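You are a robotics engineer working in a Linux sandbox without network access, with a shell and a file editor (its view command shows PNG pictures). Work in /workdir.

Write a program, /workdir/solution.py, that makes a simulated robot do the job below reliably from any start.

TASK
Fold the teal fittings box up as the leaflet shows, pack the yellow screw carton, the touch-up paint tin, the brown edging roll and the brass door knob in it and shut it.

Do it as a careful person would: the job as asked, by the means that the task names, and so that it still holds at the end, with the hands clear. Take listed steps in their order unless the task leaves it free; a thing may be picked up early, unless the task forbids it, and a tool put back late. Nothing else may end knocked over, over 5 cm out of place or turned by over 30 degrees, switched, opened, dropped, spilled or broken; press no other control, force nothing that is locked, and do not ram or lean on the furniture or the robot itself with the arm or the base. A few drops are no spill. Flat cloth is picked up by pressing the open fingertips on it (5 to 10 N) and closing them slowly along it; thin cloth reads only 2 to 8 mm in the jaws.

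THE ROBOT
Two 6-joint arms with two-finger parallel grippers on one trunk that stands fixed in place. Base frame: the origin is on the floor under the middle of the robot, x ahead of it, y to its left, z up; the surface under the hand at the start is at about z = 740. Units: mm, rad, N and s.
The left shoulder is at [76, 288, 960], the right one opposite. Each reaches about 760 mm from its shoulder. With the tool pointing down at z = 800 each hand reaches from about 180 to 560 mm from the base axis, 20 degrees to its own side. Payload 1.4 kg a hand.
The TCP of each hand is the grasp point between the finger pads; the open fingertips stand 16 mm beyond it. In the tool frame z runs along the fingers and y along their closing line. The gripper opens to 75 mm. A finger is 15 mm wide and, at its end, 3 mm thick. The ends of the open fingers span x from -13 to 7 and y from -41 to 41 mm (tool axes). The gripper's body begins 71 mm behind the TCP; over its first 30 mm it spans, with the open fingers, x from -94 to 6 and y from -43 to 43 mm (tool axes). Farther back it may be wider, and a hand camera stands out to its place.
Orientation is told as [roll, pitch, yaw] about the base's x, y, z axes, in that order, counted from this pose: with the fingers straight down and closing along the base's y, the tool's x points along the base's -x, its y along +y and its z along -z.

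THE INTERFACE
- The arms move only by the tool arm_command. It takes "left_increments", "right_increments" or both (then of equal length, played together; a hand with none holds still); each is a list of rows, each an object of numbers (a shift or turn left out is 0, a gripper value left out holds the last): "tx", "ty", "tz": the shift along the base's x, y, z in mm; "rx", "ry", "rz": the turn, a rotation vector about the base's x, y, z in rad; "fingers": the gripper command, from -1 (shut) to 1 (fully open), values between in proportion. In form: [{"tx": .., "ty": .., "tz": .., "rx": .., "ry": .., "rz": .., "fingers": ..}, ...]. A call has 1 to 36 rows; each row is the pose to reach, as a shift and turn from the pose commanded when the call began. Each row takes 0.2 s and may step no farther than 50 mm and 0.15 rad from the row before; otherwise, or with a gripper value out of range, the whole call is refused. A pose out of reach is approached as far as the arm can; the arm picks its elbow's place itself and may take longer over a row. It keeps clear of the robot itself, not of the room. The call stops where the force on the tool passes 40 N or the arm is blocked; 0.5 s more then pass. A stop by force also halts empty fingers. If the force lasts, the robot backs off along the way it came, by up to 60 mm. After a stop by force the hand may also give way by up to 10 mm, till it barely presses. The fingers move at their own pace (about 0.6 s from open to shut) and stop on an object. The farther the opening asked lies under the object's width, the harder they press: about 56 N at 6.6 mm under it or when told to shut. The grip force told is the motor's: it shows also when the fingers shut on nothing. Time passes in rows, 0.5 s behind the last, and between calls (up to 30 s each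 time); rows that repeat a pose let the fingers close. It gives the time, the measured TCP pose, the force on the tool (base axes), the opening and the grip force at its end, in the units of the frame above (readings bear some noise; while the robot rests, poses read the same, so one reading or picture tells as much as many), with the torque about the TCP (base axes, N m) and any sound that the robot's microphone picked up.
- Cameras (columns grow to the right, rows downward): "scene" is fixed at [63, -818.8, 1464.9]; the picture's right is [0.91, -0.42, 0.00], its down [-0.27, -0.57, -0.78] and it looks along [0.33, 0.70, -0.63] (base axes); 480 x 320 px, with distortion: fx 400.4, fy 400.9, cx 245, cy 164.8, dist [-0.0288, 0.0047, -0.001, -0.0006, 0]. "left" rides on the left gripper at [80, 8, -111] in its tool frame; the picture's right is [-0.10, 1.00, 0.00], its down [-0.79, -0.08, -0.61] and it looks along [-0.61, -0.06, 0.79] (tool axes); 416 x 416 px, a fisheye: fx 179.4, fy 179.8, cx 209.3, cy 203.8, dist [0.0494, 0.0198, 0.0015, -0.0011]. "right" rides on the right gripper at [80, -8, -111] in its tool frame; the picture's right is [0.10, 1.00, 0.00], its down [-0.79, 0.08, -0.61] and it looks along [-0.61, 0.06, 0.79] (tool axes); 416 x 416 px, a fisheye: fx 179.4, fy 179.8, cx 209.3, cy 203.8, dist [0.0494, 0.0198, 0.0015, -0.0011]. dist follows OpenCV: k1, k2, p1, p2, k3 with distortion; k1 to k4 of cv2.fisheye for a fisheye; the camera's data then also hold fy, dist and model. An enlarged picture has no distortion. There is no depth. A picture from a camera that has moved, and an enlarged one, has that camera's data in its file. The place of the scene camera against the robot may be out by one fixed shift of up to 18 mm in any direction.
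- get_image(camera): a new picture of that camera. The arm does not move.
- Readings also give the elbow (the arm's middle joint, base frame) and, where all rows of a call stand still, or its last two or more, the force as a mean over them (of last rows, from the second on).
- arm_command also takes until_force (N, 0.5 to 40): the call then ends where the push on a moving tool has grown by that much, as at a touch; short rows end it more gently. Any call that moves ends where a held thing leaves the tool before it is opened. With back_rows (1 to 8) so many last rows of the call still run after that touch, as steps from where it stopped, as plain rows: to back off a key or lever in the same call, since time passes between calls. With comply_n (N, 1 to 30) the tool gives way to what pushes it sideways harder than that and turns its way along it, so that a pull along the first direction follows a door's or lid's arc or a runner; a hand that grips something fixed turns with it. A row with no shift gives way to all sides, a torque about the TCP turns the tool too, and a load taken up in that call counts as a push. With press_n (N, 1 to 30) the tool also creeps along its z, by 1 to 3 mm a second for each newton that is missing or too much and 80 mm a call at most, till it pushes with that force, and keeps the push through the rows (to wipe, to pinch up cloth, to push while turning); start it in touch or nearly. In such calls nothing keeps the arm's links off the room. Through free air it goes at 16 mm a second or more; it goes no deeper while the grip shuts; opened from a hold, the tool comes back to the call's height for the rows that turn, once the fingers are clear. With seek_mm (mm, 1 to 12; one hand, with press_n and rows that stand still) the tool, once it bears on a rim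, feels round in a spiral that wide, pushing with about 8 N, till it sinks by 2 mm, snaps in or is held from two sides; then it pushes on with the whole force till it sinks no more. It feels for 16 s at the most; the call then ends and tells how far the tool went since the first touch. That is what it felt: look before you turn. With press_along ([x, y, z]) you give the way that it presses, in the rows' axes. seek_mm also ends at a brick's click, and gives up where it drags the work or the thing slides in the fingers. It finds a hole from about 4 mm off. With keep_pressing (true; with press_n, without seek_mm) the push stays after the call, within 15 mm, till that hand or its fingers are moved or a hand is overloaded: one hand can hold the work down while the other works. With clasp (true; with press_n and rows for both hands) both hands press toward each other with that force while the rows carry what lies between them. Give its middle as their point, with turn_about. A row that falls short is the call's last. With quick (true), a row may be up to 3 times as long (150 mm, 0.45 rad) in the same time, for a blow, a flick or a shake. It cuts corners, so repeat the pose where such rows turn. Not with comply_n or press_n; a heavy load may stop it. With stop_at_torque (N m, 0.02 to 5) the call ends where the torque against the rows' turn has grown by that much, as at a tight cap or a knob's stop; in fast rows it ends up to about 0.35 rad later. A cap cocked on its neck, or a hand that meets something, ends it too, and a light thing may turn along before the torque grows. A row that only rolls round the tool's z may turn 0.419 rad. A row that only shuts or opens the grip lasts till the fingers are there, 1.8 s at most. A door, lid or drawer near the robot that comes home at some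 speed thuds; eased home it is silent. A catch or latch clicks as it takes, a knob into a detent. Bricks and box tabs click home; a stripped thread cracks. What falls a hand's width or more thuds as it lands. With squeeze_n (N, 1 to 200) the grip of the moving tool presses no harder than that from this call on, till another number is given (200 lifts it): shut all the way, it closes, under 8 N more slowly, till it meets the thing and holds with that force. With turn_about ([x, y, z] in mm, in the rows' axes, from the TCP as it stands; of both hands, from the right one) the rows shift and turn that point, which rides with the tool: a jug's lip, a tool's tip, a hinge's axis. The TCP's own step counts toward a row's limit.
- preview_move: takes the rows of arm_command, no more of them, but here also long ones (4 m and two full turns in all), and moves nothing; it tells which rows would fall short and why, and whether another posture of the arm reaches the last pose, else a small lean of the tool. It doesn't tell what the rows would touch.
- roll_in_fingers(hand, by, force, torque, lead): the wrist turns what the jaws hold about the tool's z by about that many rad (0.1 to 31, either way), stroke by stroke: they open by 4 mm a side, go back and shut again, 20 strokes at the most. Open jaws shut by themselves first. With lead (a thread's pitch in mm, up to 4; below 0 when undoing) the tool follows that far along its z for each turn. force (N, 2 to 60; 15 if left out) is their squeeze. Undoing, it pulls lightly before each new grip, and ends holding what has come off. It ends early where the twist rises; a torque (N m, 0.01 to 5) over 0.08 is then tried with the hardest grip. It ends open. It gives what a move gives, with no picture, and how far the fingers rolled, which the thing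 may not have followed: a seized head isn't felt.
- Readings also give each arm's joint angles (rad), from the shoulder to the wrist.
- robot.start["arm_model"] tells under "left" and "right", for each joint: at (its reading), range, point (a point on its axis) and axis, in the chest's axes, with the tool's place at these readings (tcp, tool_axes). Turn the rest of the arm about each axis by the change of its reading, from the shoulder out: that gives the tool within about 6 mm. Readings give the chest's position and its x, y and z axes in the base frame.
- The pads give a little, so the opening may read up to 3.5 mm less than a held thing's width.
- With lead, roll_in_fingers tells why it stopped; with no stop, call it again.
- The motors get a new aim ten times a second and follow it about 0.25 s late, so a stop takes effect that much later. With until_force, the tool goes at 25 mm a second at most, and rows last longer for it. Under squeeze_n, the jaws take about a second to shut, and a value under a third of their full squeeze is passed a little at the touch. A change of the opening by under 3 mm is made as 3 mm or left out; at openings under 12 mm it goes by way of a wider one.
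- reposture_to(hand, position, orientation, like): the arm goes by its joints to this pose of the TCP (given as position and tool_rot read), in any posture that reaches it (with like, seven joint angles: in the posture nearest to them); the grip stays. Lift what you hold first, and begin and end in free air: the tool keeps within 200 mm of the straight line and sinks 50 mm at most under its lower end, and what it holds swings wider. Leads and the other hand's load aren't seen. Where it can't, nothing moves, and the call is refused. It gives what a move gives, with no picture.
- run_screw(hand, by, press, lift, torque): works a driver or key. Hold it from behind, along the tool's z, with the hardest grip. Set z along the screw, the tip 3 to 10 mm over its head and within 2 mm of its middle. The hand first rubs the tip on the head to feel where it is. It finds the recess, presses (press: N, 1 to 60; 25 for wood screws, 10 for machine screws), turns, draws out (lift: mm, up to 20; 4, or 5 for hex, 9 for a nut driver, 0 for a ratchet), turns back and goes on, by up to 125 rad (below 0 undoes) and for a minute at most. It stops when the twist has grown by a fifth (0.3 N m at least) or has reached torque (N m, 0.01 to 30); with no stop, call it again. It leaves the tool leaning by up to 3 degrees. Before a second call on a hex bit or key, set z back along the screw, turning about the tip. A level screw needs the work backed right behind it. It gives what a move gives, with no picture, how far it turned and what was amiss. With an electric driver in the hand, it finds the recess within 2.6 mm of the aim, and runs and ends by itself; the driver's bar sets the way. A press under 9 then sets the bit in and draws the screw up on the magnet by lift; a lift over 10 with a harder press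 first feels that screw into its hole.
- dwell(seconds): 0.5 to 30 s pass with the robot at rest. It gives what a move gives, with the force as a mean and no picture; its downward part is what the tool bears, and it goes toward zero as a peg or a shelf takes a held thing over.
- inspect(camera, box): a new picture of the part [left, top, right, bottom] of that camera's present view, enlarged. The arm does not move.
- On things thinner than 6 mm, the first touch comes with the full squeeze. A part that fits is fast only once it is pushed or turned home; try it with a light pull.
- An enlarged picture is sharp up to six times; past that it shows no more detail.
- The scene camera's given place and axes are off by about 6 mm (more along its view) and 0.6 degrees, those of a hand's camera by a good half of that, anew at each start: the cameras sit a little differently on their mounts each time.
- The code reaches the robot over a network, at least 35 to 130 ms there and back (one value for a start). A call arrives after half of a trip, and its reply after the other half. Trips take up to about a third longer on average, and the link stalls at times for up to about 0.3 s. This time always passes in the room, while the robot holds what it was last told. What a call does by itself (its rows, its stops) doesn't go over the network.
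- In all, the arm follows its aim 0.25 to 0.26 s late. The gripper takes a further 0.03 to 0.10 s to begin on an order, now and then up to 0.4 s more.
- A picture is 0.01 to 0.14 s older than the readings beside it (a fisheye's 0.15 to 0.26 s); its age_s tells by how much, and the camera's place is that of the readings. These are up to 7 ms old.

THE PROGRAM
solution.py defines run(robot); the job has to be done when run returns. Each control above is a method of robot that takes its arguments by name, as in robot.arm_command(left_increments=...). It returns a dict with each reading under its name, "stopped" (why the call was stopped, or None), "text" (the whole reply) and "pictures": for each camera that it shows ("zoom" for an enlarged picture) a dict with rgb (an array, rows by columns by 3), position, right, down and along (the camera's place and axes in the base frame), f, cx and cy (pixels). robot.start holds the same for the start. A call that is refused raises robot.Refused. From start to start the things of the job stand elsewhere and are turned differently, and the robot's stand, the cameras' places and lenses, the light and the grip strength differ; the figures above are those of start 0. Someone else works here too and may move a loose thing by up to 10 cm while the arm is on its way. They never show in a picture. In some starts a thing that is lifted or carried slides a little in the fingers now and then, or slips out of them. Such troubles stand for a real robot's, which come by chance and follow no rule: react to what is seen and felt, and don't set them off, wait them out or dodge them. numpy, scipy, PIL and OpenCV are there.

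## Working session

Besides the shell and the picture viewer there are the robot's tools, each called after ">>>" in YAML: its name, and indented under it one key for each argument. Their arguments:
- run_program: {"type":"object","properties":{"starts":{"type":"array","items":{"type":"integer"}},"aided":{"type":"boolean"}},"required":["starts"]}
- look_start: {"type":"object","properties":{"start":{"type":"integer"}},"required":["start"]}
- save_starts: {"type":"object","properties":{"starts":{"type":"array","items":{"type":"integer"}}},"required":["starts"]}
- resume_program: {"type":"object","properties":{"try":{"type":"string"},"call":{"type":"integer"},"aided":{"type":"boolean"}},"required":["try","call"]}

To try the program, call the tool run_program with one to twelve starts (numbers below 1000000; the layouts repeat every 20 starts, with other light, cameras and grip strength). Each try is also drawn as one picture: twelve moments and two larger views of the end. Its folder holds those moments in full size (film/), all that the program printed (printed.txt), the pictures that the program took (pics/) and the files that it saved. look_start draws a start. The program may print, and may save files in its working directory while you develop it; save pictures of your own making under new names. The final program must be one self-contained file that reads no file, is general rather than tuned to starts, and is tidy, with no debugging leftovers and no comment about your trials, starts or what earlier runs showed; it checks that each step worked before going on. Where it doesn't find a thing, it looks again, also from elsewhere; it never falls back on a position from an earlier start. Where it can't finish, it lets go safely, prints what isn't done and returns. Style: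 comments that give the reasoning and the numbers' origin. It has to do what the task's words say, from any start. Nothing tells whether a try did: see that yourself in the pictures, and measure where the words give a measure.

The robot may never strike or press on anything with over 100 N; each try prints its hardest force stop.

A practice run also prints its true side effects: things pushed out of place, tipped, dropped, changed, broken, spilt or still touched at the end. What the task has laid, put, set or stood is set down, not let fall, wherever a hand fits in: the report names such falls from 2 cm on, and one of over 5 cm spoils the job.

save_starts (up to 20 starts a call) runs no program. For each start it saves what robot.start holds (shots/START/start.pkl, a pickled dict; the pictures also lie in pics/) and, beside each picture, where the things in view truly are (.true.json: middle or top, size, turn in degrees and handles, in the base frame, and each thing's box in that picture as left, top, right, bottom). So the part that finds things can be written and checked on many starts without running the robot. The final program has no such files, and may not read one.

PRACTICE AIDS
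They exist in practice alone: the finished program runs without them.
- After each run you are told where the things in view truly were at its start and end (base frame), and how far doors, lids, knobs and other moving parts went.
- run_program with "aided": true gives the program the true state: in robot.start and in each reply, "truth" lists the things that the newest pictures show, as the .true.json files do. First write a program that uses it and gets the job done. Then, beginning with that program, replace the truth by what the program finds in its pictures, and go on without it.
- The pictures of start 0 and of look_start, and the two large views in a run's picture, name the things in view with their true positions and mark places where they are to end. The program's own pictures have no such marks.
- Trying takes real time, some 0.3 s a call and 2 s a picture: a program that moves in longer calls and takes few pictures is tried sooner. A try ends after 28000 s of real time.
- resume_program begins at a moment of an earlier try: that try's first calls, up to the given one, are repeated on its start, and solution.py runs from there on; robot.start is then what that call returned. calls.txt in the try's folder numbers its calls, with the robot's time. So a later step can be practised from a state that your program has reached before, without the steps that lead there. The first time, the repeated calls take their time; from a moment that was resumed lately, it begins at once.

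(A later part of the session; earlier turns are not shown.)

```bash
cd /workdir && cat src/p1_base.py src/p2_arm.py src/p3_box.py
```

```text
"""Fold a mailer box from its flat blank, pack four things in it and shut it.

The arms are soft and read their pose a few degrees wrong, so one Kalman filter
tracks the box, each of its creases and the errors of the arms and cameras from
the card's edges in the pictures.  Every move is written in the box's own frame;
a clearance test picks the hand and the lean for it, or has the box moved first.
Every step is looked at afterwards and done again if it did not take.

Units: mm, N, s and degrees (joints: rad).  Poses are 4 x 4 matrices; a hand's
pose is that of the point between its fingertips.
"""
import itertools
from collections import namedtuple
from functools import partial

import cv2
import numpy as np
from scipy.ndimage import distance_transform_edt, gaussian_filter1d, map_coordinates
from scipy.spatial.transform import Rotation

TABLE = 740.0
LEFT, RIGHT = 1, -1
SIDE_NAME = {LEFT: 'left', RIGHT: 'right'}


class Trouble(Exception):
    """A step went wrong; back off, look again and have another go, but not by the barred (side, pose)."""

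    def __init__(self, what, barred=()):
        super().__init__(what)
        self.barred = barred


class GiveUp(Exception):
    """A step keeps going wrong."""


# ---------------------------------------------------------------- geometry

def rot(axis, degrees):
    """Turn about x, y or z (axis 0, 1, 2); an array of angles gives a stack."""
    angle = np.radians(degrees)
    pose = np.zeros(np.shape(angle) + (4, 4)) + np.eye(4)
    i, j = (axis + 1) % 3, (axis + 2) % 3
    pose[..., i, i] = pose[..., j, j] = np.cos(angle)
    pose[..., j, i] = np.sin(angle)
    pose[..., i, j] = -np.sin(angle)
    return pose


def shift(x, y, z):
    offset = np.stack(np.broadcast_arrays(x, y, z), -1)
    pose = np.zeros(offset.shape[:-1] + (4, 4)) + np.eye(4)
    pose[..., :3, 3] = offset
    return pose


def make_pose(rotation, position):
    pose = shift(*position)
    pose[:3, :3] = rotation
    return pose


def apply(pose, points):
    """Points (n, 3) through a pose, or through each of a stack of poses."""
    return np.asarray(points, float) @ np.swapaxes(pose[..., :3, :3], -1, -2) + (
        pose[..., None, :3, 3] if np.ndim(points) > 1 else pose[..., :3, 3])


def norm(vectors):
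    return np.linalg.norm(vectors, axis=-1)


def unit(vectors):
    return vectors / (norm(vectors)[..., None] + 1e-9)


def difference(start, end):
    """Shift and rotation vector, both in the base's axes, from one pose to another."""
    return end[:3, 3] - start[:3, 3], Rotation.from_matrix(end[:3, :3] @ start[:3, :3].T).as_rotvec()


def blend(start, end, part):
    slide, turn = difference(start, end)
    return make_pose(Rotation.from_rotvec(turn * part).as_matrix() @ start[:3, :3], start[:3, 3] + slide * part)


def sweep(start, end, step):
    """Values, or rows of values, from start to end, whose sum changes by no more than a step."""
    return np.linspace(start, end, int(abs(np.sum(end - start)) / step) + 2)


def sind(degrees):
    return np.sin(np.radians(degrees))


def cosd(degrees):
    return np.cos(np.radians(degrees))


DOWN = rot(1, 180)
TIP = shift(0, 0, 16)                       # the fingertips, from the TCP
TCP = np.linalg.inv(TIP)


def pointing(heading=0, tilt=0, roll=0):
    """Fingers down, their sloped edge facing the heading and the camera behind.

    The tips lean toward the heading by tilt and to its left by roll."""
    return rot(2, heading) @ rot(0, roll) @ rot(1, -np.asarray(tilt)) @ DOWN


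# ---------------------------------------------------------------- the arms

# The arm's model (robot.start["arm_model"]) as links and axes, from the foot out.
LINKS = [shift(60, 0, 960), shift(20, 0, 0), shift(0, 0, 264) @ rot(1, -90),
         shift(245, 0, 60) @ rot(1, 90), shift(0, 0, -74), np.eye(4)]
FLANGE = shift(-44, 0, -166.3) @ DOWN @ TIP
AXES = [2, 1, 1, 1, 0, 2]
FOOT = 300
# The joints' ranges; the elbow is also kept from going straight and from folding onto itself.
JOINT_LOW = np.array([-2.58, -1.53, 0.45, -4.67, -1.53, -2.05])
JOINT_HIGH = np.array([2.58, 2.05, 2.88, -1.61, 1.53, 2.05])
# Measured on the arm: how far each joint trails its command through friction (rad),
# how stiff it is (N m / rad), and the rough masses (kg) that sag the links.
FRICTION = np.array([3.8, 16, 9.5, 11.5, 9.5, 8]) / 1000
STIFFNESS = np.array([80, 80, 80, 20, 10, 10])
MASSES = np.array([1.24, 0.85, 0.46, 0.35, 0.7])
NO_PUSH = (0, 0, 0)

# A way-point: the pose, the opening (None keeps it, 0 grips) and the force to exert.
Way = namedtuple('Way', 'pose gap push', defaults=(None, NO_PUSH))


def chain(side, joints):
    """Fingertip pose, and a point on and the direction of each joint's axis."""
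    pose, points, axes = shift(0, FOOT * side, 0), [], []
    for i, (link, axis) in enumerate(zip(LINKS, AXES)):
        pose = pose @ link @ rot(axis, np.degrees(joints[..., i]))
        points.append(pose[..., :3, 3])
        axes.append(pose[..., :3, axis])
    return pose @ FLANGE, np.stack(points, -2), np.stack(axes, -2)


def solve(side, pose):
    """Joint angles for fingertip poses, elbow up; out of reach the elbow passes its limit."""
    wrist = pose @ np.linalg.inv(FLANGE)
    x, y, z = np.moveaxis(wrist[..., :3, 3] - [60, FOOT * side, 960], -1, 0)
    swing = np.arctan2(y, x)
    local = rot(2, -np.degrees(swing)) @ wrist
    pitch = np.arctan2(local[..., 0, 2], local[..., 2, 2])
    roll = np.arcsin(np.clip(-local[..., 1, 2], -1, 1))
    spin = np.arctan2(local[..., 1, 0], local[..., 1, 1])
    x, z = np.hypot(x, y) - 20 + 74 * np.sin(pitch), z + 74 * np.cos(pitch)
    upper, fore, span = 264, np.hypot(245, 60), np.hypot(x, z)
    cosine = (upper ** 2 + span ** 2 - fore ** 2) / (2 * upper * span)
    shoulder = np.arctan2(x, z) - np.arccos(np.clip(cosine, -1, 1))
    elbow = np.arctan2(x - upper * np.sin(shoulder), z - upper * np.cos(shoulder)) - shoulder + np.arctan2(60, 245)
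    too_far = np.maximum(span - upper - fore, 0)
    return np.stack([swing, shoulder, elbow - too_far / 100, pitch - shoulder - elbow, roll, spin], -1)


def sag_torques(side, joints):
    """What the arm's own weight puts on each joint (N m)."""
    tip, points, axes = chain(side, joints)
    centres = np.array([points[1:3].mean(0), points[2:4].mean(0), points[3:5].mean(0), points[4],
                        apply(tip, [-44, 0, -116])])
    return np.array([np.cross(centres[max(j - 1, 0):] - points[j], [0, 0, -9.81]) @ axes[j] @ MASSES[max(j - 1, 0):]
                     for j in range(6)]) / 1000


def rows_between(start, end, step, turn):
    slide, twist = difference(start, end)
    return max(norm(slide) / step, np.degrees(norm(twist)) / turn)


class Arm:
    """One arm.  Its joints truly stand at their reading plus an error that Eyes estimates."""

    def __init__(self, side):
        self.side, self.name = side, SIDE_NAME[side]
        self.errors = np.zeros(21)          # see error_terms
        self.gap = 75.0
        self.push = np.zeros(3)
        self.sense = np.zeros(6)            # which way each joint last turned, -1 to 1
        self.bias = np.zeros(6)             # what settling has added to the commands
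        self.in_step = False                # whether the commanded pose is known exactly
        self.joints = self.wanted = self.command = self.width = None

    def read(self, reply):
        rotation = Rotation.from_euler('xyz', reply[self.name + '_tool_rot']).as_matrix()
        self.joints = solve(self.side, make_pose(rotation, reply[self.name + '_position']) @ DOWN @ TIP)
        self.width = reply[self.name + '_gripper_width']

    def restart(self):
        """After a stop both arms go on from about where they stand."""
        self.wanted, self.command = self.joints, chain(self.side, self.joints)[0]
        self.push, self.bias, self.in_step = np.zeros(3), np.zeros(6), False

    def error_terms(self, joints):
        """Joint errors per unit of: 6 offsets, 6 backlashes, 3 flexes and 6 leftovers at this pose."""
        return np.hstack([np.eye(6), np.diag(self.sense), np.diag(sag_torques(self.side, joints))[:, 2:5], np.eye(6)])

    def true_joints(self, joints):
        return joints + self.error_terms(joints) @ self.errors

    def tip(self):
        return chain(self.side, self.true_joints(self.joints))[0]

    def aim(self):
        return chain(self.side, self.true_joints(self.wanted))[0]

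    def lag(self):
        return self.tip()[:3, 3] - self.aim()[:3, 3]

    def steer(self, pose, push):
        """The pose to command so that the fingertips come to this one and exert this force."""
        true = solve(self.side, pose)
        if min((true - JOINT_LOW).min(), (JOINT_HIGH - true).min()) < -0.1:
            raise Trouble(f'the {self.name} hand cannot reach there')
        joints = true - self.error_terms(true) @ self.errors
        self.sense = np.clip(self.sense + (joints - self.wanted) / 0.0015, -1, 1)
        self.wanted = joints
        tip, points, axes = chain(self.side, joints)
        torque = np.cross(axes, tip[:3, 3] - points) @ push / 1000
        command = joints + FRICTION * self.sense + self.bias + torque / STIFFNESS
        return chain(self.side, np.clip(command, JOINT_LOW, JOINT_HIGH))[0]


class Motion:
    """Turns way-points into the robot's rows."""

    def __init__(self, robot):
        self.robot = robot
        self.arms = {side: Arm(side) for side in (LEFT, RIGHT)}
        self.clicks = 0
        self.note(robot.start)
        for arm in self.arms.values():
            arm.restart()
            arm.gap = arm.width

    def note(self, reply):
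        for arm in self.arms.values():
            arm.read(reply)
        self.clicks += reply['text'].count('click')

    def call(self, name, **arguments):
        try:
            reply = getattr(self.robot, name)(**arguments)
        except self.robot.Refused as refusal:
            raise Trouble(f'{name} was refused: {refusal}') from None
        if 'left_position' in reply:
            self.note(reply)
        return reply

    def get_in_step(self, arm):
        """Rows count from the commanded pose, which only reposture_to sets outright."""
        tcp = chain(arm.side, arm.wanted)[0] @ TCP @ DOWN
        self.call('reposture_to', hand=arm.name, position=tcp[:3, 3].tolist(),
                  orientation=Rotation.from_matrix(tcp[:3, :3]).as_euler('xyz').tolist())
        arm.command, arm.in_step = chain(arm.side, arm.wanted)[0], True

    def move(self, plan, step=25, turn=6, hold=0, squeeze=None):
        """Run the way-points of one or both arms, in rows of at most step mm, turn degrees and 4 N."""
        plan = {arm: [ways] if isinstance(ways, Way) else ways for arm, ways in plan.items()}
        last = {arm: arm.aim() for arm in plan}
        rows = []
        for i in range(max(map(len, plan.values()))):
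            goals = {arm: ways[min(i, len(ways) - 1)] for arm, ways in plan.items()}
            count = max(max(1, rows_between(last[arm], way.pose, step, turn), norm(way.push - arm.push) / 4)
                        for arm, way in goals.items())
            for left in range(int(np.ceil(count - 1e-6)), 0, -1):
                row = {}
                for arm, way in goals.items():
                    last[arm] = blend(last[arm], way.pose, 1 / left)
                    arm.push = arm.push + (way.push - arm.push) / left
                    if way.gap is not None:
                        gap = arm.gap or arm.width
                        arm.gap = way.gap and gap + (way.gap - gap) / left
                    row[arm] = arm.steer(last[arm], arm.push), None if way.gap is None else arm.gap
                rows.append(row)
        self.send(rows + rows[-1:] * hold, squeeze)

    def send(self, rows, squeeze=None):
        # Friction and force terms lengthen some rows; split those that near the robot's limits.
        queue, last = [], {arm: arm.command for arm in rows[0]}
        for row in rows:
            count = 1 + int(max(rows_between(last[arm] @ TCP, pose @ TCP, 49, 8.4) for arm, (pose, _) in row.items()))
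            queue += [{arm: (blend(last[arm], pose, (k + 1) / count), gap) for arm, (pose, gap) in row.items()}
                      for k in range(count)]
            last = {arm: pose for arm, (pose, _) in row.items()}
        for first in range(0, len(queue), 36):
            arguments = {} if squeeze is None else {'squeeze_n': squeeze}
            for arm in last:
                increments = arguments[arm.name + '_increments'] = []
                for row in queue[first:first + 36]:
                    pose, gap = row[arm]
                    values = np.concatenate(difference(arm.command @ TCP, pose @ TCP)).tolist()
                    increments.append(dict(zip(('tx', 'ty', 'tz', 'rx', 'ry', 'rz'), values)))
                    if gap is not None:
                        increments[-1]['fingers'] = float(np.clip(gap / 37.5 - 1, -1, 1))
                arm.command = pose
            reply = self.call('arm_command', **arguments)
            if reply['stopped'] or 'out of reach' in reply['text']:
                barred = [(arm.side, arm.aim()) for arm in last if f'{arm.name} hand out of reach' in reply['text']]
                for arm in self.arms.values():
                    arm.restart()
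                raise Trouble(reply['stopped'] or 'a pose was out of reach', barred)

    def settle(self, arm, within=2.2):
        """Creep up on the aim by what the readings say is missing."""
        for _ in range(2):
            if norm(arm.lag()) < within:
                return
            missing = arm.wanted - arm.joints
            missing[abs(missing) < 0.001] = 0
            sense = np.where(missing, np.sign(missing), arm.sense)
            command = solve(arm.side, arm.command) + 0.8 * (missing + FRICTION * (sense - arm.sense))
            arm.sense, arm.bias = sense, np.clip(command - arm.wanted - FRICTION * sense, -0.02, 0.02)
            self.send([{arm: (chain(arm.side, command)[0], None)}])


# ---------------------------------------------------------------- the box

CARD = 3.0
WALL_TOP = 51.1                             # height of the folded walls

# The flat blank as measured: u runs from the middle of the base toward the lid, v to the left.
# A panel hangs on its parent by a crease through a point, and points away from it in a direction.
Panel = namedtuple('Panel', 'parent hinge length outline')


def make_panel(parent, crease, direction, length, outline):
    hinge = shift(*crease, CARD / 2) @ rot(2, direction - 90)   # x along the crease, y outward
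    return Panel(parent, hinge, length, np.array(outline, float))


def both_halves(half):
    return half + [(u, -v) for u, v in reversed(half)]


PANELS = {
    'base': make_panel(None, (0, 0), 0, 0, both_halves([(-76.5, 96.5), (76.5, 96.5)])),
    'front wall': make_panel('base', (-76.5, 0), 180, 48.1, both_halves([(-124.6, 98), (-76.5, 98)])),
    'wall top': make_panel('front wall', (-124.6, 0), 180, 6.6, both_halves([(-131.2, 95), (-124.6, 95)])),
    'inner wall': make_panel('wall top', (-131.2, 0), 180, 47.5, both_halves(
        [(-178.7, 37), (-181.3, 38), (-181.3, 70), (-178.7, 71), (-178.7, 91.2), (-131.2, 93.5)])),
    'back wall': make_panel('base', (76.5, 0), 0, 48.1, both_halves([(76.5, 98), (124.6, 98)])),
    'lid': make_panel('back wall', (124.6, 0), 0, 143.4, both_halves([(124.6, 92), (268, 92)])),
    'flap': make_panel('lid', (268, 0), 0, 38, both_halves([(268, 88), (306, 76)])),
}
for _side, _name in SIDE_NAME.items():
    for _part, _parent, _crease, _direction, _length, _outline in (
            ('side', 'base', (0, 96.5), 90, 48, [(-73.2, 96.5), (-73.2, 144.6), (73.2, 144.6), (73.2, 96.5)]),
            ('front ear', _name + ' side', (-73.2, 122), 180, 60,
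             [(-73.2, 99.5), (-133.9, 99.5), (-133.9, 133), (-116, 142.8), (-73.2, 142.8)]),
            ('back ear', _name + ' side', (73.2, 122), 0, 54,
             [(73.2, 99.5), (127.2, 100), (127.2, 132.5), (108, 142.8), (73.2, 142.8)]),
            ('wing', 'lid', (205, 92), 90, 40,
             [(130, 92), (132.3, 99.5), (140.4, 111.5), (155.3, 123.4), (173, 131.7), (244, 132.3), (259.5, 92)])):
        PANELS[f'{_name} {_part}'] = make_panel(_parent, (_crease[0], _crease[1] * _side), _direction * _side,
                                                _length, np.array(_outline) * [1, _side])
PARTS = list(PANELS)
CREASES = PARTS[1:]


def lineage(part):
    """The part and the panels that it hangs on, down to the base."""
    return [part] + lineage(PANELS[part].parent) if part else []


def moved_by(creases):
    return [part for part in PARTS if set(creases) & set(lineage(part))]


def sample_blank():
    """A map of the panels at 1 mm, and points along their edges: place, outward normal, panel, cut or crease."""
    labels = np.full((320, 520), -1, np.int16)
    for i, panel in enumerate(PANELS.values()):
        cv2.fillPoly(labels, [np.round((panel.outline + MAP_ORIGIN) * 8).astype(np.int32)], i, shift=3)
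    places, normals, owners, cut = [], [], [], []
    for i, (part, panel) in enumerate(PANELS.items()):
        hinges = [p.hinge for name, p in PANELS.items() if p.parent and part in (name, p.parent)]
        for a, b in zip(panel.outline, np.roll(panel.outline, -1, 0)):
            length = norm(b - a)
            normal = unit(b - a) @ [[0, 1], [-1, 0]]
            if cv2.pointPolygonTest(panel.outline.astype(np.float32), ((a + b) / 2 + normal / 2).tolist(), False) > 0:
                normal = -normal
            folded = any(abs((np.array([a, b]) - h[:2, 3]) @ h[:2, 1]).max() < 0.1 for h in hinges)
            for along in sweep(3, length - 3, 8) if length > 9 else ():
                places.append([*(a + (b - a) * along / length), CARD / 2])
                normals.append([*normal, 0])
                owners.append(i)
                cut.append(not folded)
    return labels, np.array(places), np.array(normals), np.array(owners), np.array(cut)


MAP_ORIGIN = np.array([200, 160])
LABELS, EDGE_PLACE, EDGE_NORMAL, EDGE_OWNER, EDGE_CUT = sample_blank()
# CARRIES[i, j]: crease j moves panel i.
CARRIES = np.array([[crease in lineage(part) for crease in CREASES] for part in PARTS])


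def panel_frame(part, angles):
    """Takes a panel's points on the flat blank to their place in the box's frame."""
    panel = PANELS[part]
    if not panel.parent:
        return np.eye(4)
    return panel_frame(panel.parent, angles) @ panel.hinge @ rot(0, angles[part]) @ np.linalg.inv(panel.hinge)


def crease_frame(part, angles):
    """On the part's crease: x along it, y where the part would lie flat, z its parent's inner face."""
    return panel_frame(PANELS[part].parent, angles) @ PANELS[part].hinge


def table_pose(x, y, yaw):
    return shift(x, y, TABLE) @ rot(2, yaw)


class Shape:
    """The box at one place (x, y, yaw) with its creases at given angles."""

    def __init__(self, place, angles):
        self.place, self.angles = np.array(place), dict(angles)
        self.pose = table_pose(*place)
        self.frames = np.array([self.pose @ panel_frame(part, self.angles) for part in PARTS])

    def edges(self):
        frames = self.frames[EDGE_OWNER]
        return np.einsum('nij,nj->ni', frames[:, :3, :3], EDGE_PLACE) + frames[:, :3, 3]

    def points(self, without=()):
        """Points all over the card, for clearance tests."""
        rows, columns = np.nonzero(LABELS[::16, ::16] >= 0)
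        owners = LABELS[rows * 16, columns * 16]
        flat = np.c_[np.c_[columns, rows] * 16 - MAP_ORIGIN, np.full(len(rows), CARD / 2), np.ones(len(rows))]
        points = np.vstack([np.einsum('nij,nj->ni', self.frames[owners], flat)[:, :3], self.edges()])
        return points[~np.isin(np.r_[owners, EDGE_OWNER], [PARTS.index(part) for part in without])]

    def depth(self, eye, rays, parts=PARTS):
        """How many of its own lengths each ray runs before it meets the card (inf if never)."""
        nearest = np.full(len(rays), np.inf)
        for i in map(PARTS.index, parts):
            frame = self.frames[i]
            start, way = (eye - frame[:3, 3]) @ frame[:3, :3], rays @ frame[:3, :3]
            run = (CARD / 2 - start[2]) / np.where(abs(way[:, 2]) > 1e-9, way[:, 2], 1e-9)
            column, row = (np.clip(start[k] + run * way[:, k] + MAP_ORIGIN[k] + 0.5, 0, LABELS.shape[1 - k] - 1)
                           .astype(int) for k in (0, 1))
            nearest = np.where((run > 0) & (LABELS[row, column] == i), np.minimum(nearest, run), nearest)
        return nearest
```

```bash
cd /workdir && cat src/p4_eyes.py
```

```text
# ---------------------------------------------------------------- seeing

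# The filter's state: the box's place, its creases, then per arm 21 joint errors and
# the camera's mount (shift, turn), and last the scene camera's mount.
PLACE, ANGLES = slice(0, 3), slice(3, 3 + len(CREASES))
ERRORS = {LEFT: slice(17, 38), RIGHT: slice(38, 59)}
MOUNT = {LEFT: slice(59, 65), RIGHT: slice(65, 71), None: slice(71, 77)}
LEFTOVER = 0.003                            # rad a joint that no model of the arm explains
ARM_GUESS = [0] * 6 + [-0.002, -0.001, -0.001, -0.0015, 0, -0.0005] + [0.002, 0.0075, 0.007] + [0] * 6
ARM_DOUBT = [0.04] * 6 + [0.002] * 6 + [0.002, 0.004, 0.005] + [LEFTOVER] * 6
WOOD = np.array([130, 103, 85])             # the table's colour in neutral light
# Warmth is red against green and blue: the card reads about -0.3, wood 0.14 and the grey robot 0.
TEAL_BELOW, WOOD_ABOVE = -0.17, 0.07
FINGER_CORNER = (5, 39.6, 0)                # of the open fingers, as the hand's camera sees them


def warmth_of(rgb):
    red, rest = rgb[..., 0], rgb[..., 1:].mean(-1)
    return (red - rest) / (red + rest + 30)


def white_balance(picture):
    """Gains that undo a camera's colour cast; most of what is warm in a picture is the table."""
    rgb = cv2.blur(np.asarray(picture['rgb'], np.float32), (5, 5))
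    wood = rgb[(warmth_of(rgb) > 0.06) & (rgb[..., 0] > 70)]
    return (WOOD / np.median(wood, 0) if len(wood) > 1000 else np.ones(3)).astype(np.float32)


class View:
    """A picture, with what is needed to correct its camera's pose."""

    def __init__(self, picture, gains, arm=None):
        self.side = arm and arm.side
        self.rgb = np.asarray(picture['rgb'], np.float32) * gains
        self.teal = self.rgb[..., 1:].mean(-1) - self.rgb[..., 0]
        self.warmth = warmth_of(cv2.GaussianBlur(self.rgb, (0, 0), 0.7))
        self.focal = np.array([picture['f'], picture.get('fy', picture['f'])])
        self.middle = np.array([picture['cx'], picture['cy']]) - 0.5     # pixel 0 has its middle at 0.5
        self.lens = picture['dist'] if picture.get('model') == 'fisheye' else None
        axes = Rotation.from_matrix(np.c_[picture['right'], picture['down'], picture['along']]).as_matrix()
        self.given = self.pose = make_pose(axes, picture['position'])
        if arm:
            self.joints, self.terms = arm.joints, arm.error_terms(arm.joints)
            self.on_tip = np.linalg.inv(chain(arm.side, arm.joints)[0]) @ self.given

    def correct(self, state):
        mount = state[MOUNT[self.side]]
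        pose = self.given
        if self.side:
            tip, self.pivots, self.axes = chain(self.side, self.joints + self.terms @ state[ERRORS[self.side]])
            pose = tip @ self.on_tip
        self.pose = pose @ make_pose(Rotation.from_rotvec(mount[3:]).as_matrix(), mount[:3])
        self.eye = self.pose[:3, 3]

    def bend(self, angle):
        return angle * np.polyval([*self.lens[::-1], 1], angle ** 2)

    def project(self, points, pose=None):
        pose = self.pose if pose is None else pose
        local = (points - pose[:3, 3]) @ pose[:3, :3]
        if self.lens is None:
            scale = 1 / np.maximum(local[..., 2], 1e-3)
        else:
            off_axis = norm(local[..., :2]) + 1e-9
            scale = self.bend(np.minimum(np.arctan2(off_axis, local[..., 2]), 1.6)) / off_axis
        return self.middle + self.focal * local[..., :2] * scale[..., None]

    def sample(self, image, points, pose=None):
        pixels = self.project(points, pose)
        return map_coordinates(image, [pixels[..., 1], pixels[..., 0]], order=1)

    def in_sight(self, points):
        """Within the lens's circle, and not behind the hand's own gripper."""
        x, y = np.moveaxis((self.project(points) - self.middle) / self.focal, -1, 0)
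        return (np.hypot(x, y) < 1.12) & ((y < -0.15) | (abs(x) > 0.75) | ((y < 0.3) & (abs(x) < 0.17)))

    def verdicts(self):
        """Rays through every third pixel that shows card (+1) or wood (-1)."""
        verdict = card_or_wood(self.warmth[::3, ::3])
        rows, columns = np.nonzero(verdict)
        flat = (np.c_[columns, rows] * 3 - self.middle) / self.focal
        if self.lens is not None:
            angles = np.linspace(0, 1.5, 60)
            flat = unit(flat) * np.tan(np.interp(norm(flat), self.bend(angles), angles))[:, None]
        return np.c_[flat, np.ones(len(flat))] @ self.pose[:3, :3].T, verdict[rows, columns]

    def camera_slopes(self, points, across):
        """How far each point seems to move along its direction, per unit of each state that moves the camera."""
        slopes = np.zeros((len(points), MOUNT[None].stop))
        slopes[:, MOUNT[self.side]] = -np.c_[across @ self.pose[:3, :3],
                                             np.cross(points - self.eye, across) @ self.pose[:3, :3]]
        if self.side:
            slopes[:, ERRORS[self.side]] = -turn_slopes(points, across, self.pivots, self.axes) @ self.terms
        return slopes

    def expect_edges(self, shape):
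        """The edges that should show: outlines against the table, and cut edges against more card."""
        frames = shape.frames[EDGE_OWNER, :3, :3]
        outward, face = np.einsum('nij,nj->ni', frames, EDGE_NORMAL), frames[:, :, 2]
        points = shape.edges()
        rays = points - self.eye
        pixel = norm(rays) / self.focal[0]
        across = unit(np.cross(rays, np.cross(outward, face)))
        cut_width = CARD * -(unit(rays) * outward).sum(1) * EDGE_CUT
        margin = across * np.maximum(2.5 * pixel, 3)[:, None]
        in_front, before, behind = (shape.depth(self.eye, rays + k * margin) for k in (0, -1, 1))
        visible = in_front > 1 - 6 / norm(rays)
        outline = visible & (np.isfinite(before) != np.isfinite(behind))
        line = visible & np.isfinite(before + behind) & (cut_width > np.maximum(0.8 * pixel, 1.5))
        across[np.isfinite(behind)] *= -1
        # The tan core of a cut edge shows from 0.4 mm above the card's middle; else the near face bounds the teal.
        points = points - face * (np.sign((rays * face).sum(1)) * np.where(cut_width > 0, 0.4 * outline, CARD / 2))[:, None]
        keep = outline | line
        return points[keep], across[keep], pixel[keep], line[keep], EDGE_OWNER[keep]

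    def find_edges(self, shape, covariance, reach, ignored=()):
        """Slopes, offsets (mm) and their doubts for the edges found within reach (mm) of where they should be."""
        points, across, pixel, line, owner = self.expect_edges(shape)
        slopes = self.camera_slopes(points, across)
        hinges = np.array([shape.frames[PARTS.index(part)] @ PANELS[part].hinge for part in CREASES])
        slopes[:, :2] = across[:, :2]
        slopes[:, 2:3] = np.radians(turn_slopes(points, across, shape.pose[None, :3, 3], shape.pose[None, :3, 2]))
        slopes[:, ANGLES] = np.radians(turn_slopes(points, across, hinges[:, :3, 3], hinges[:, :3, 0])) * CARRIES[owner]
        limit = np.minimum(reach, 3 * np.sqrt(((slopes @ covariance) * slopes).sum(1))) / pixel + 1.5
        steps = np.arange(-np.ceil(limit.max(initial=1)) - 3, np.ceil(limit.max(initial=1)) + 3.1, 0.5)
        tracks = points[:, None] + across[:, None] * (pixel[:, None] * steps)[..., None]
        teal, warmth = self.sample(self.teal, tracks), self.sample(self.warmth, tracks)
        card_before, card_behind = warmth[:, :-12] < TEAL_BELOW, warmth[:, 12:] < TEAL_BELOW
        outline_score = (teal[:, 4:-8] - teal[:, 8:-4]) * (card_before & (warmth[:, 12:] > WOOD_ABOVE))
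        line_score = (np.minimum(warmth[:, 6:-6] - warmth[:, :-12], warmth[:, 6:-6] - warmth[:, 12:]) * 200
                      * (card_before & card_behind))
        score = np.where(line[:, None], line_score, outline_score)
        score = score * (score > 12) * np.clip(1 - (steps[6:-6] / limit[:, None]) ** 4, 0, 1)
        best, index = score.argmax(1), np.arange(len(score))
        window = best[:, None] + np.arange(1, 12)
        fall, rise = teal[index[:, None], window], warmth[index[:, None], window]
        high, low = fall[:, :2].mean(1), fall[:, -2:].mean(1)
        rise = np.maximum(rise - rise[:, [0, -1]].max(1)[:, None], 0) + 1e-6
        fine = np.where(line, rise @ np.arange(-5, 6) / rise.sum(1),
                        np.clip((fall.mean(1) - low) / np.maximum(high - low, 1), 0, 1) * 11 - 5.5) / 2
        found = (score[index, best] > 0) & ~np.isin(owner, [PARTS.index(part) for part in ignored])
        return slopes[found], ((steps[best + 6] + fine) * pixel)[found], np.hypot(0.8 * pixel, 1.0)[found]

    def outline_tally(self, shape):
        """How many points of the outline the picture bears out, and how many it belies."""
        points, across, pixel, line, _ = self.expect_edges(shape)
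        margin = across * (2.5 * pixel + 2)[:, None]
        inside, outside = (card_or_wood(self.sample(self.warmth, (points + k * margin)[~line])) for k in (-1, 1))
        return np.array([(inside - outside == 2).sum(), ((inside < 0) | (outside > 0)).sum()])


def card_or_wood(warmth):
    return (warmth < TEAL_BELOW).astype(np.float32) - (warmth > WOOD_ABOVE)


def turn_slopes(points, across, pivots, axes):
    """How far points move along their directions per rad of turn about each axis."""
    return np.einsum('njk,jk->nj', np.cross(points[:, None] - pivots, across[:, None]), axes)


def ground(xs, ys, height):
    return np.stack(np.broadcast_arrays(xs[None], ys[:, None], TABLE + height), -1)


CELL = 4                                    # mm, of all maps of the table
MAP_X, MAP_Y = np.arange(100, 900, CELL), np.arange(-700, 700, CELL)


Loose = namedtuple('Loose', 'creases choices')


class Eyes:
    """The Kalman filter."""

    def __init__(self, arms):
        self.arms = arms
        self.state = np.array([400, 0, 0] + [0] * len(CREASES) + ARM_GUESS * 2 + [0] * 18, float)
        self.covariance = np.diag(np.square([30, 30, 5] + [0.2] * len(CREASES) + ARM_DOUBT * 2
                                            + ([3] * 3 + [0.005] * 3) * 2 + [12] * 3 + [0.01] * 3))
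        self.publish()

    def publish(self):
        self.box = Shape(self.state[PLACE], zip(CREASES, self.state[ANGLES]))
        for side, arm in self.arms.items():
            arm.errors = self.state[ERRORS[side]].copy()

    def forget(self, index, value, doubt):
        self.covariance[index, :] = self.covariance[:, index] = 0
        self.state[index], self.covariance[index, index] = value, doubt ** 2

    def expect(self, part, angle, doubt):
        self.forget(ANGLES.start + CREASES.index(part), angle, doubt)
        self.publish()

    def expect_place(self, place, doubt):
        for index, value in enumerate(place):
            self.forget(index, value, doubt if index < 2 else doubt / 3)
        self.publish()

    def doubt(self, part):
        index = ANGLES.start + CREASES.index(part)
        return np.sqrt(self.covariance[index, index])

    def admit(self, views):
        """A hand in a new pose has new leftover errors."""
        for view in views:
            if view.side:
                for index in range(ERRORS[view.side].stop - 6, ERRORS[view.side].stop):
                    self.forget(index, 0, LEFTOVER)
        self.aim(views)

    def aim(self, views):
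        self.publish()
        for view in views:
            view.correct(self.state)

    def fit(self, views, reaches=(25, 12, 6, 3), ignored=()):
        """The filter's update, iterated while the search for edges narrows and outliers lose weight."""
        prior, prior_weight = self.state.copy(), np.linalg.inv(self.covariance)
        for reach in reaches:
            slopes, offsets, doubts = map(np.concatenate, zip(
                *[view.find_edges(self.box, self.covariance, reach, ignored) for view in views]))
            step = np.zeros(len(prior))
            for _ in range(6):
                weights = 1 / (1 + ((offsets - slopes @ step) / np.maximum(doubts, reach / 4)) ** 2) / doubts ** 2
                weight = prior_weight + slopes.T @ (slopes * weights[:, None])
                step = np.linalg.solve(weight, slopes.T @ (weights * offsets) - prior_weight @ (self.state - prior))
            self.state += step
            self.aim(views)
        self.covariance = np.linalg.inv(weight)

    def scan(self, views, parts, choices):
        """Of the sets of angles for these creases, take the one whose outline covers most card and least wood."""
        moving = moved_by(parts)
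        choices = np.reshape(choices, (-1, len(parts)))
        shapes = [Shape(self.box.place, {**self.box.angles, **dict(zip(parts, angles))}) for angles in choices]
        # Where the outlines tell nothing, the expected angles win: a degree counts as 3 mm^2.
        scores = -3 * norm(choices - [self.box.angles[part] for part in parts])
        for view in views:
            rays, verdicts = view.verdicts()
            free = np.isinf(self.box.depth(view.eye, rays, [part for part in PARTS if part not in moving]))
            rays, verdicts = rays[free], verdicts[free]
            area = (3 * norm(self.box.pose[:3, 3] - view.eye) / view.focal[0]) ** 2
            scores += [min(area, 25) * verdicts[np.isfinite(shape.depth(view.eye, rays, moving))].sum() for shape in shapes]
        return choices[scores.argmax()]

    def search(self, views, turns):
        """Slide and turn the box's outline over the whole table, as each camera sees it."""
        x, y, yaw = self.box.place
        around = np.arange(-90, 91) * CELL
        patch = ground(x + around, y + around, CARD).reshape(-1, 3)
        scores = np.zeros((len(turns), len(MAP_Y), len(MAP_X)))
        for view in views:
            seen = card_or_wood(view.sample(view.warmth, ground(MAP_X, MAP_Y, CARD)))
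            inside = np.isfinite(self.box.depth(view.eye, patch - view.eye)).reshape(181, 181).astype(np.float32)
            pattern = 2 * inside - cv2.dilate(inside, np.ones((13, 13)))
            for score, turn in zip(scores, turns):
                turned = cv2.warpAffine(pattern, cv2.getRotationMatrix2D((90, 90), -float(turn), 1), (181, 181))
                score += cv2.filter2D(seen, -1, turned, borderType=cv2.BORDER_CONSTANT)
        turn, row, column = np.unravel_index(scores.argmax(), scores.shape)
        return MAP_X[column], MAP_Y[row], yaw + turns[turn]

    def track(self, views, slack, loose=None):
        """Follow the box, which may have slid by some slack (mm); loose creases may be at any of their choices."""
        self.admit(views)
        self.covariance[ANGLES, ANGLES] += np.eye(len(CREASES)) * (slack / 6) ** 2
        if loose:
            self.expect_place(self.box.place, slack)
            self.fit(views, ignored=moved_by(loose.creases))
            for part, angle in zip(loose.creases, self.scan(views, *loose)):
                self.expect(part, angle, 5)
        self.expect_place(self.box.place, slack)
        self.fit(views)
        return self.agrees(views)

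    def agrees(self, views):
        borne_out, belied = sum(view.outline_tally(self.box) for view in views)
        return borne_out >= 15 and belied < 0.12 * borne_out

    def fit_mount(self, views):
        """The open fingertips stand in every picture of a hand and show how its camera really sits."""
        view, offsets = views[0], np.arange(-12, 12, 0.25)
        for sign in (1, -1):
            corner = np.array(FINGER_CORNER) * [1, sign, 1]
            right = unit(np.cross(view.on_tip[:3, 1], corner - view.on_tip[:3, 3]))
            down = unit(np.cross(corner - view.on_tip[:3, 3], right))
            patch = corner + offsets[None, :, None] * right + offsets[:, None, None] * down
            # Only the finger is dark in all the pictures.
            light = np.percentile([v.sample(v.rgb.sum(-1), patch, v.on_tip) for v in views], 70, axis=0)
            dark = light < (np.percentile(light[-30:], 10) + np.median(light[:15])) / 2
            top = np.argmax(dark.sum(1) >= 6)
            if not 0 < top < 80:
                continue
            seen = np.array([offsets[np.nonzero(dark[top:top + 10])[1]].mean(), offsets[top]])
            across, arm = np.array([right, down]), corner - view.on_tip[:3, 3]
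            slopes = np.zeros((2, len(self.state)))
            slopes[:, MOUNT[view.side]] = -np.c_[across @ view.on_tip[:3, :3], np.cross(arm, across) @ view.on_tip[:3, :3]]
            gain = self.covariance @ slopes.T @ np.linalg.inv(slopes @ self.covariance @ slopes.T + 0.4 ** 2 * np.eye(2))
            self.state += gain @ (seen - slopes @ self.state)
            self.covariance -= gain @ slopes @ self.covariance
        self.publish()
```

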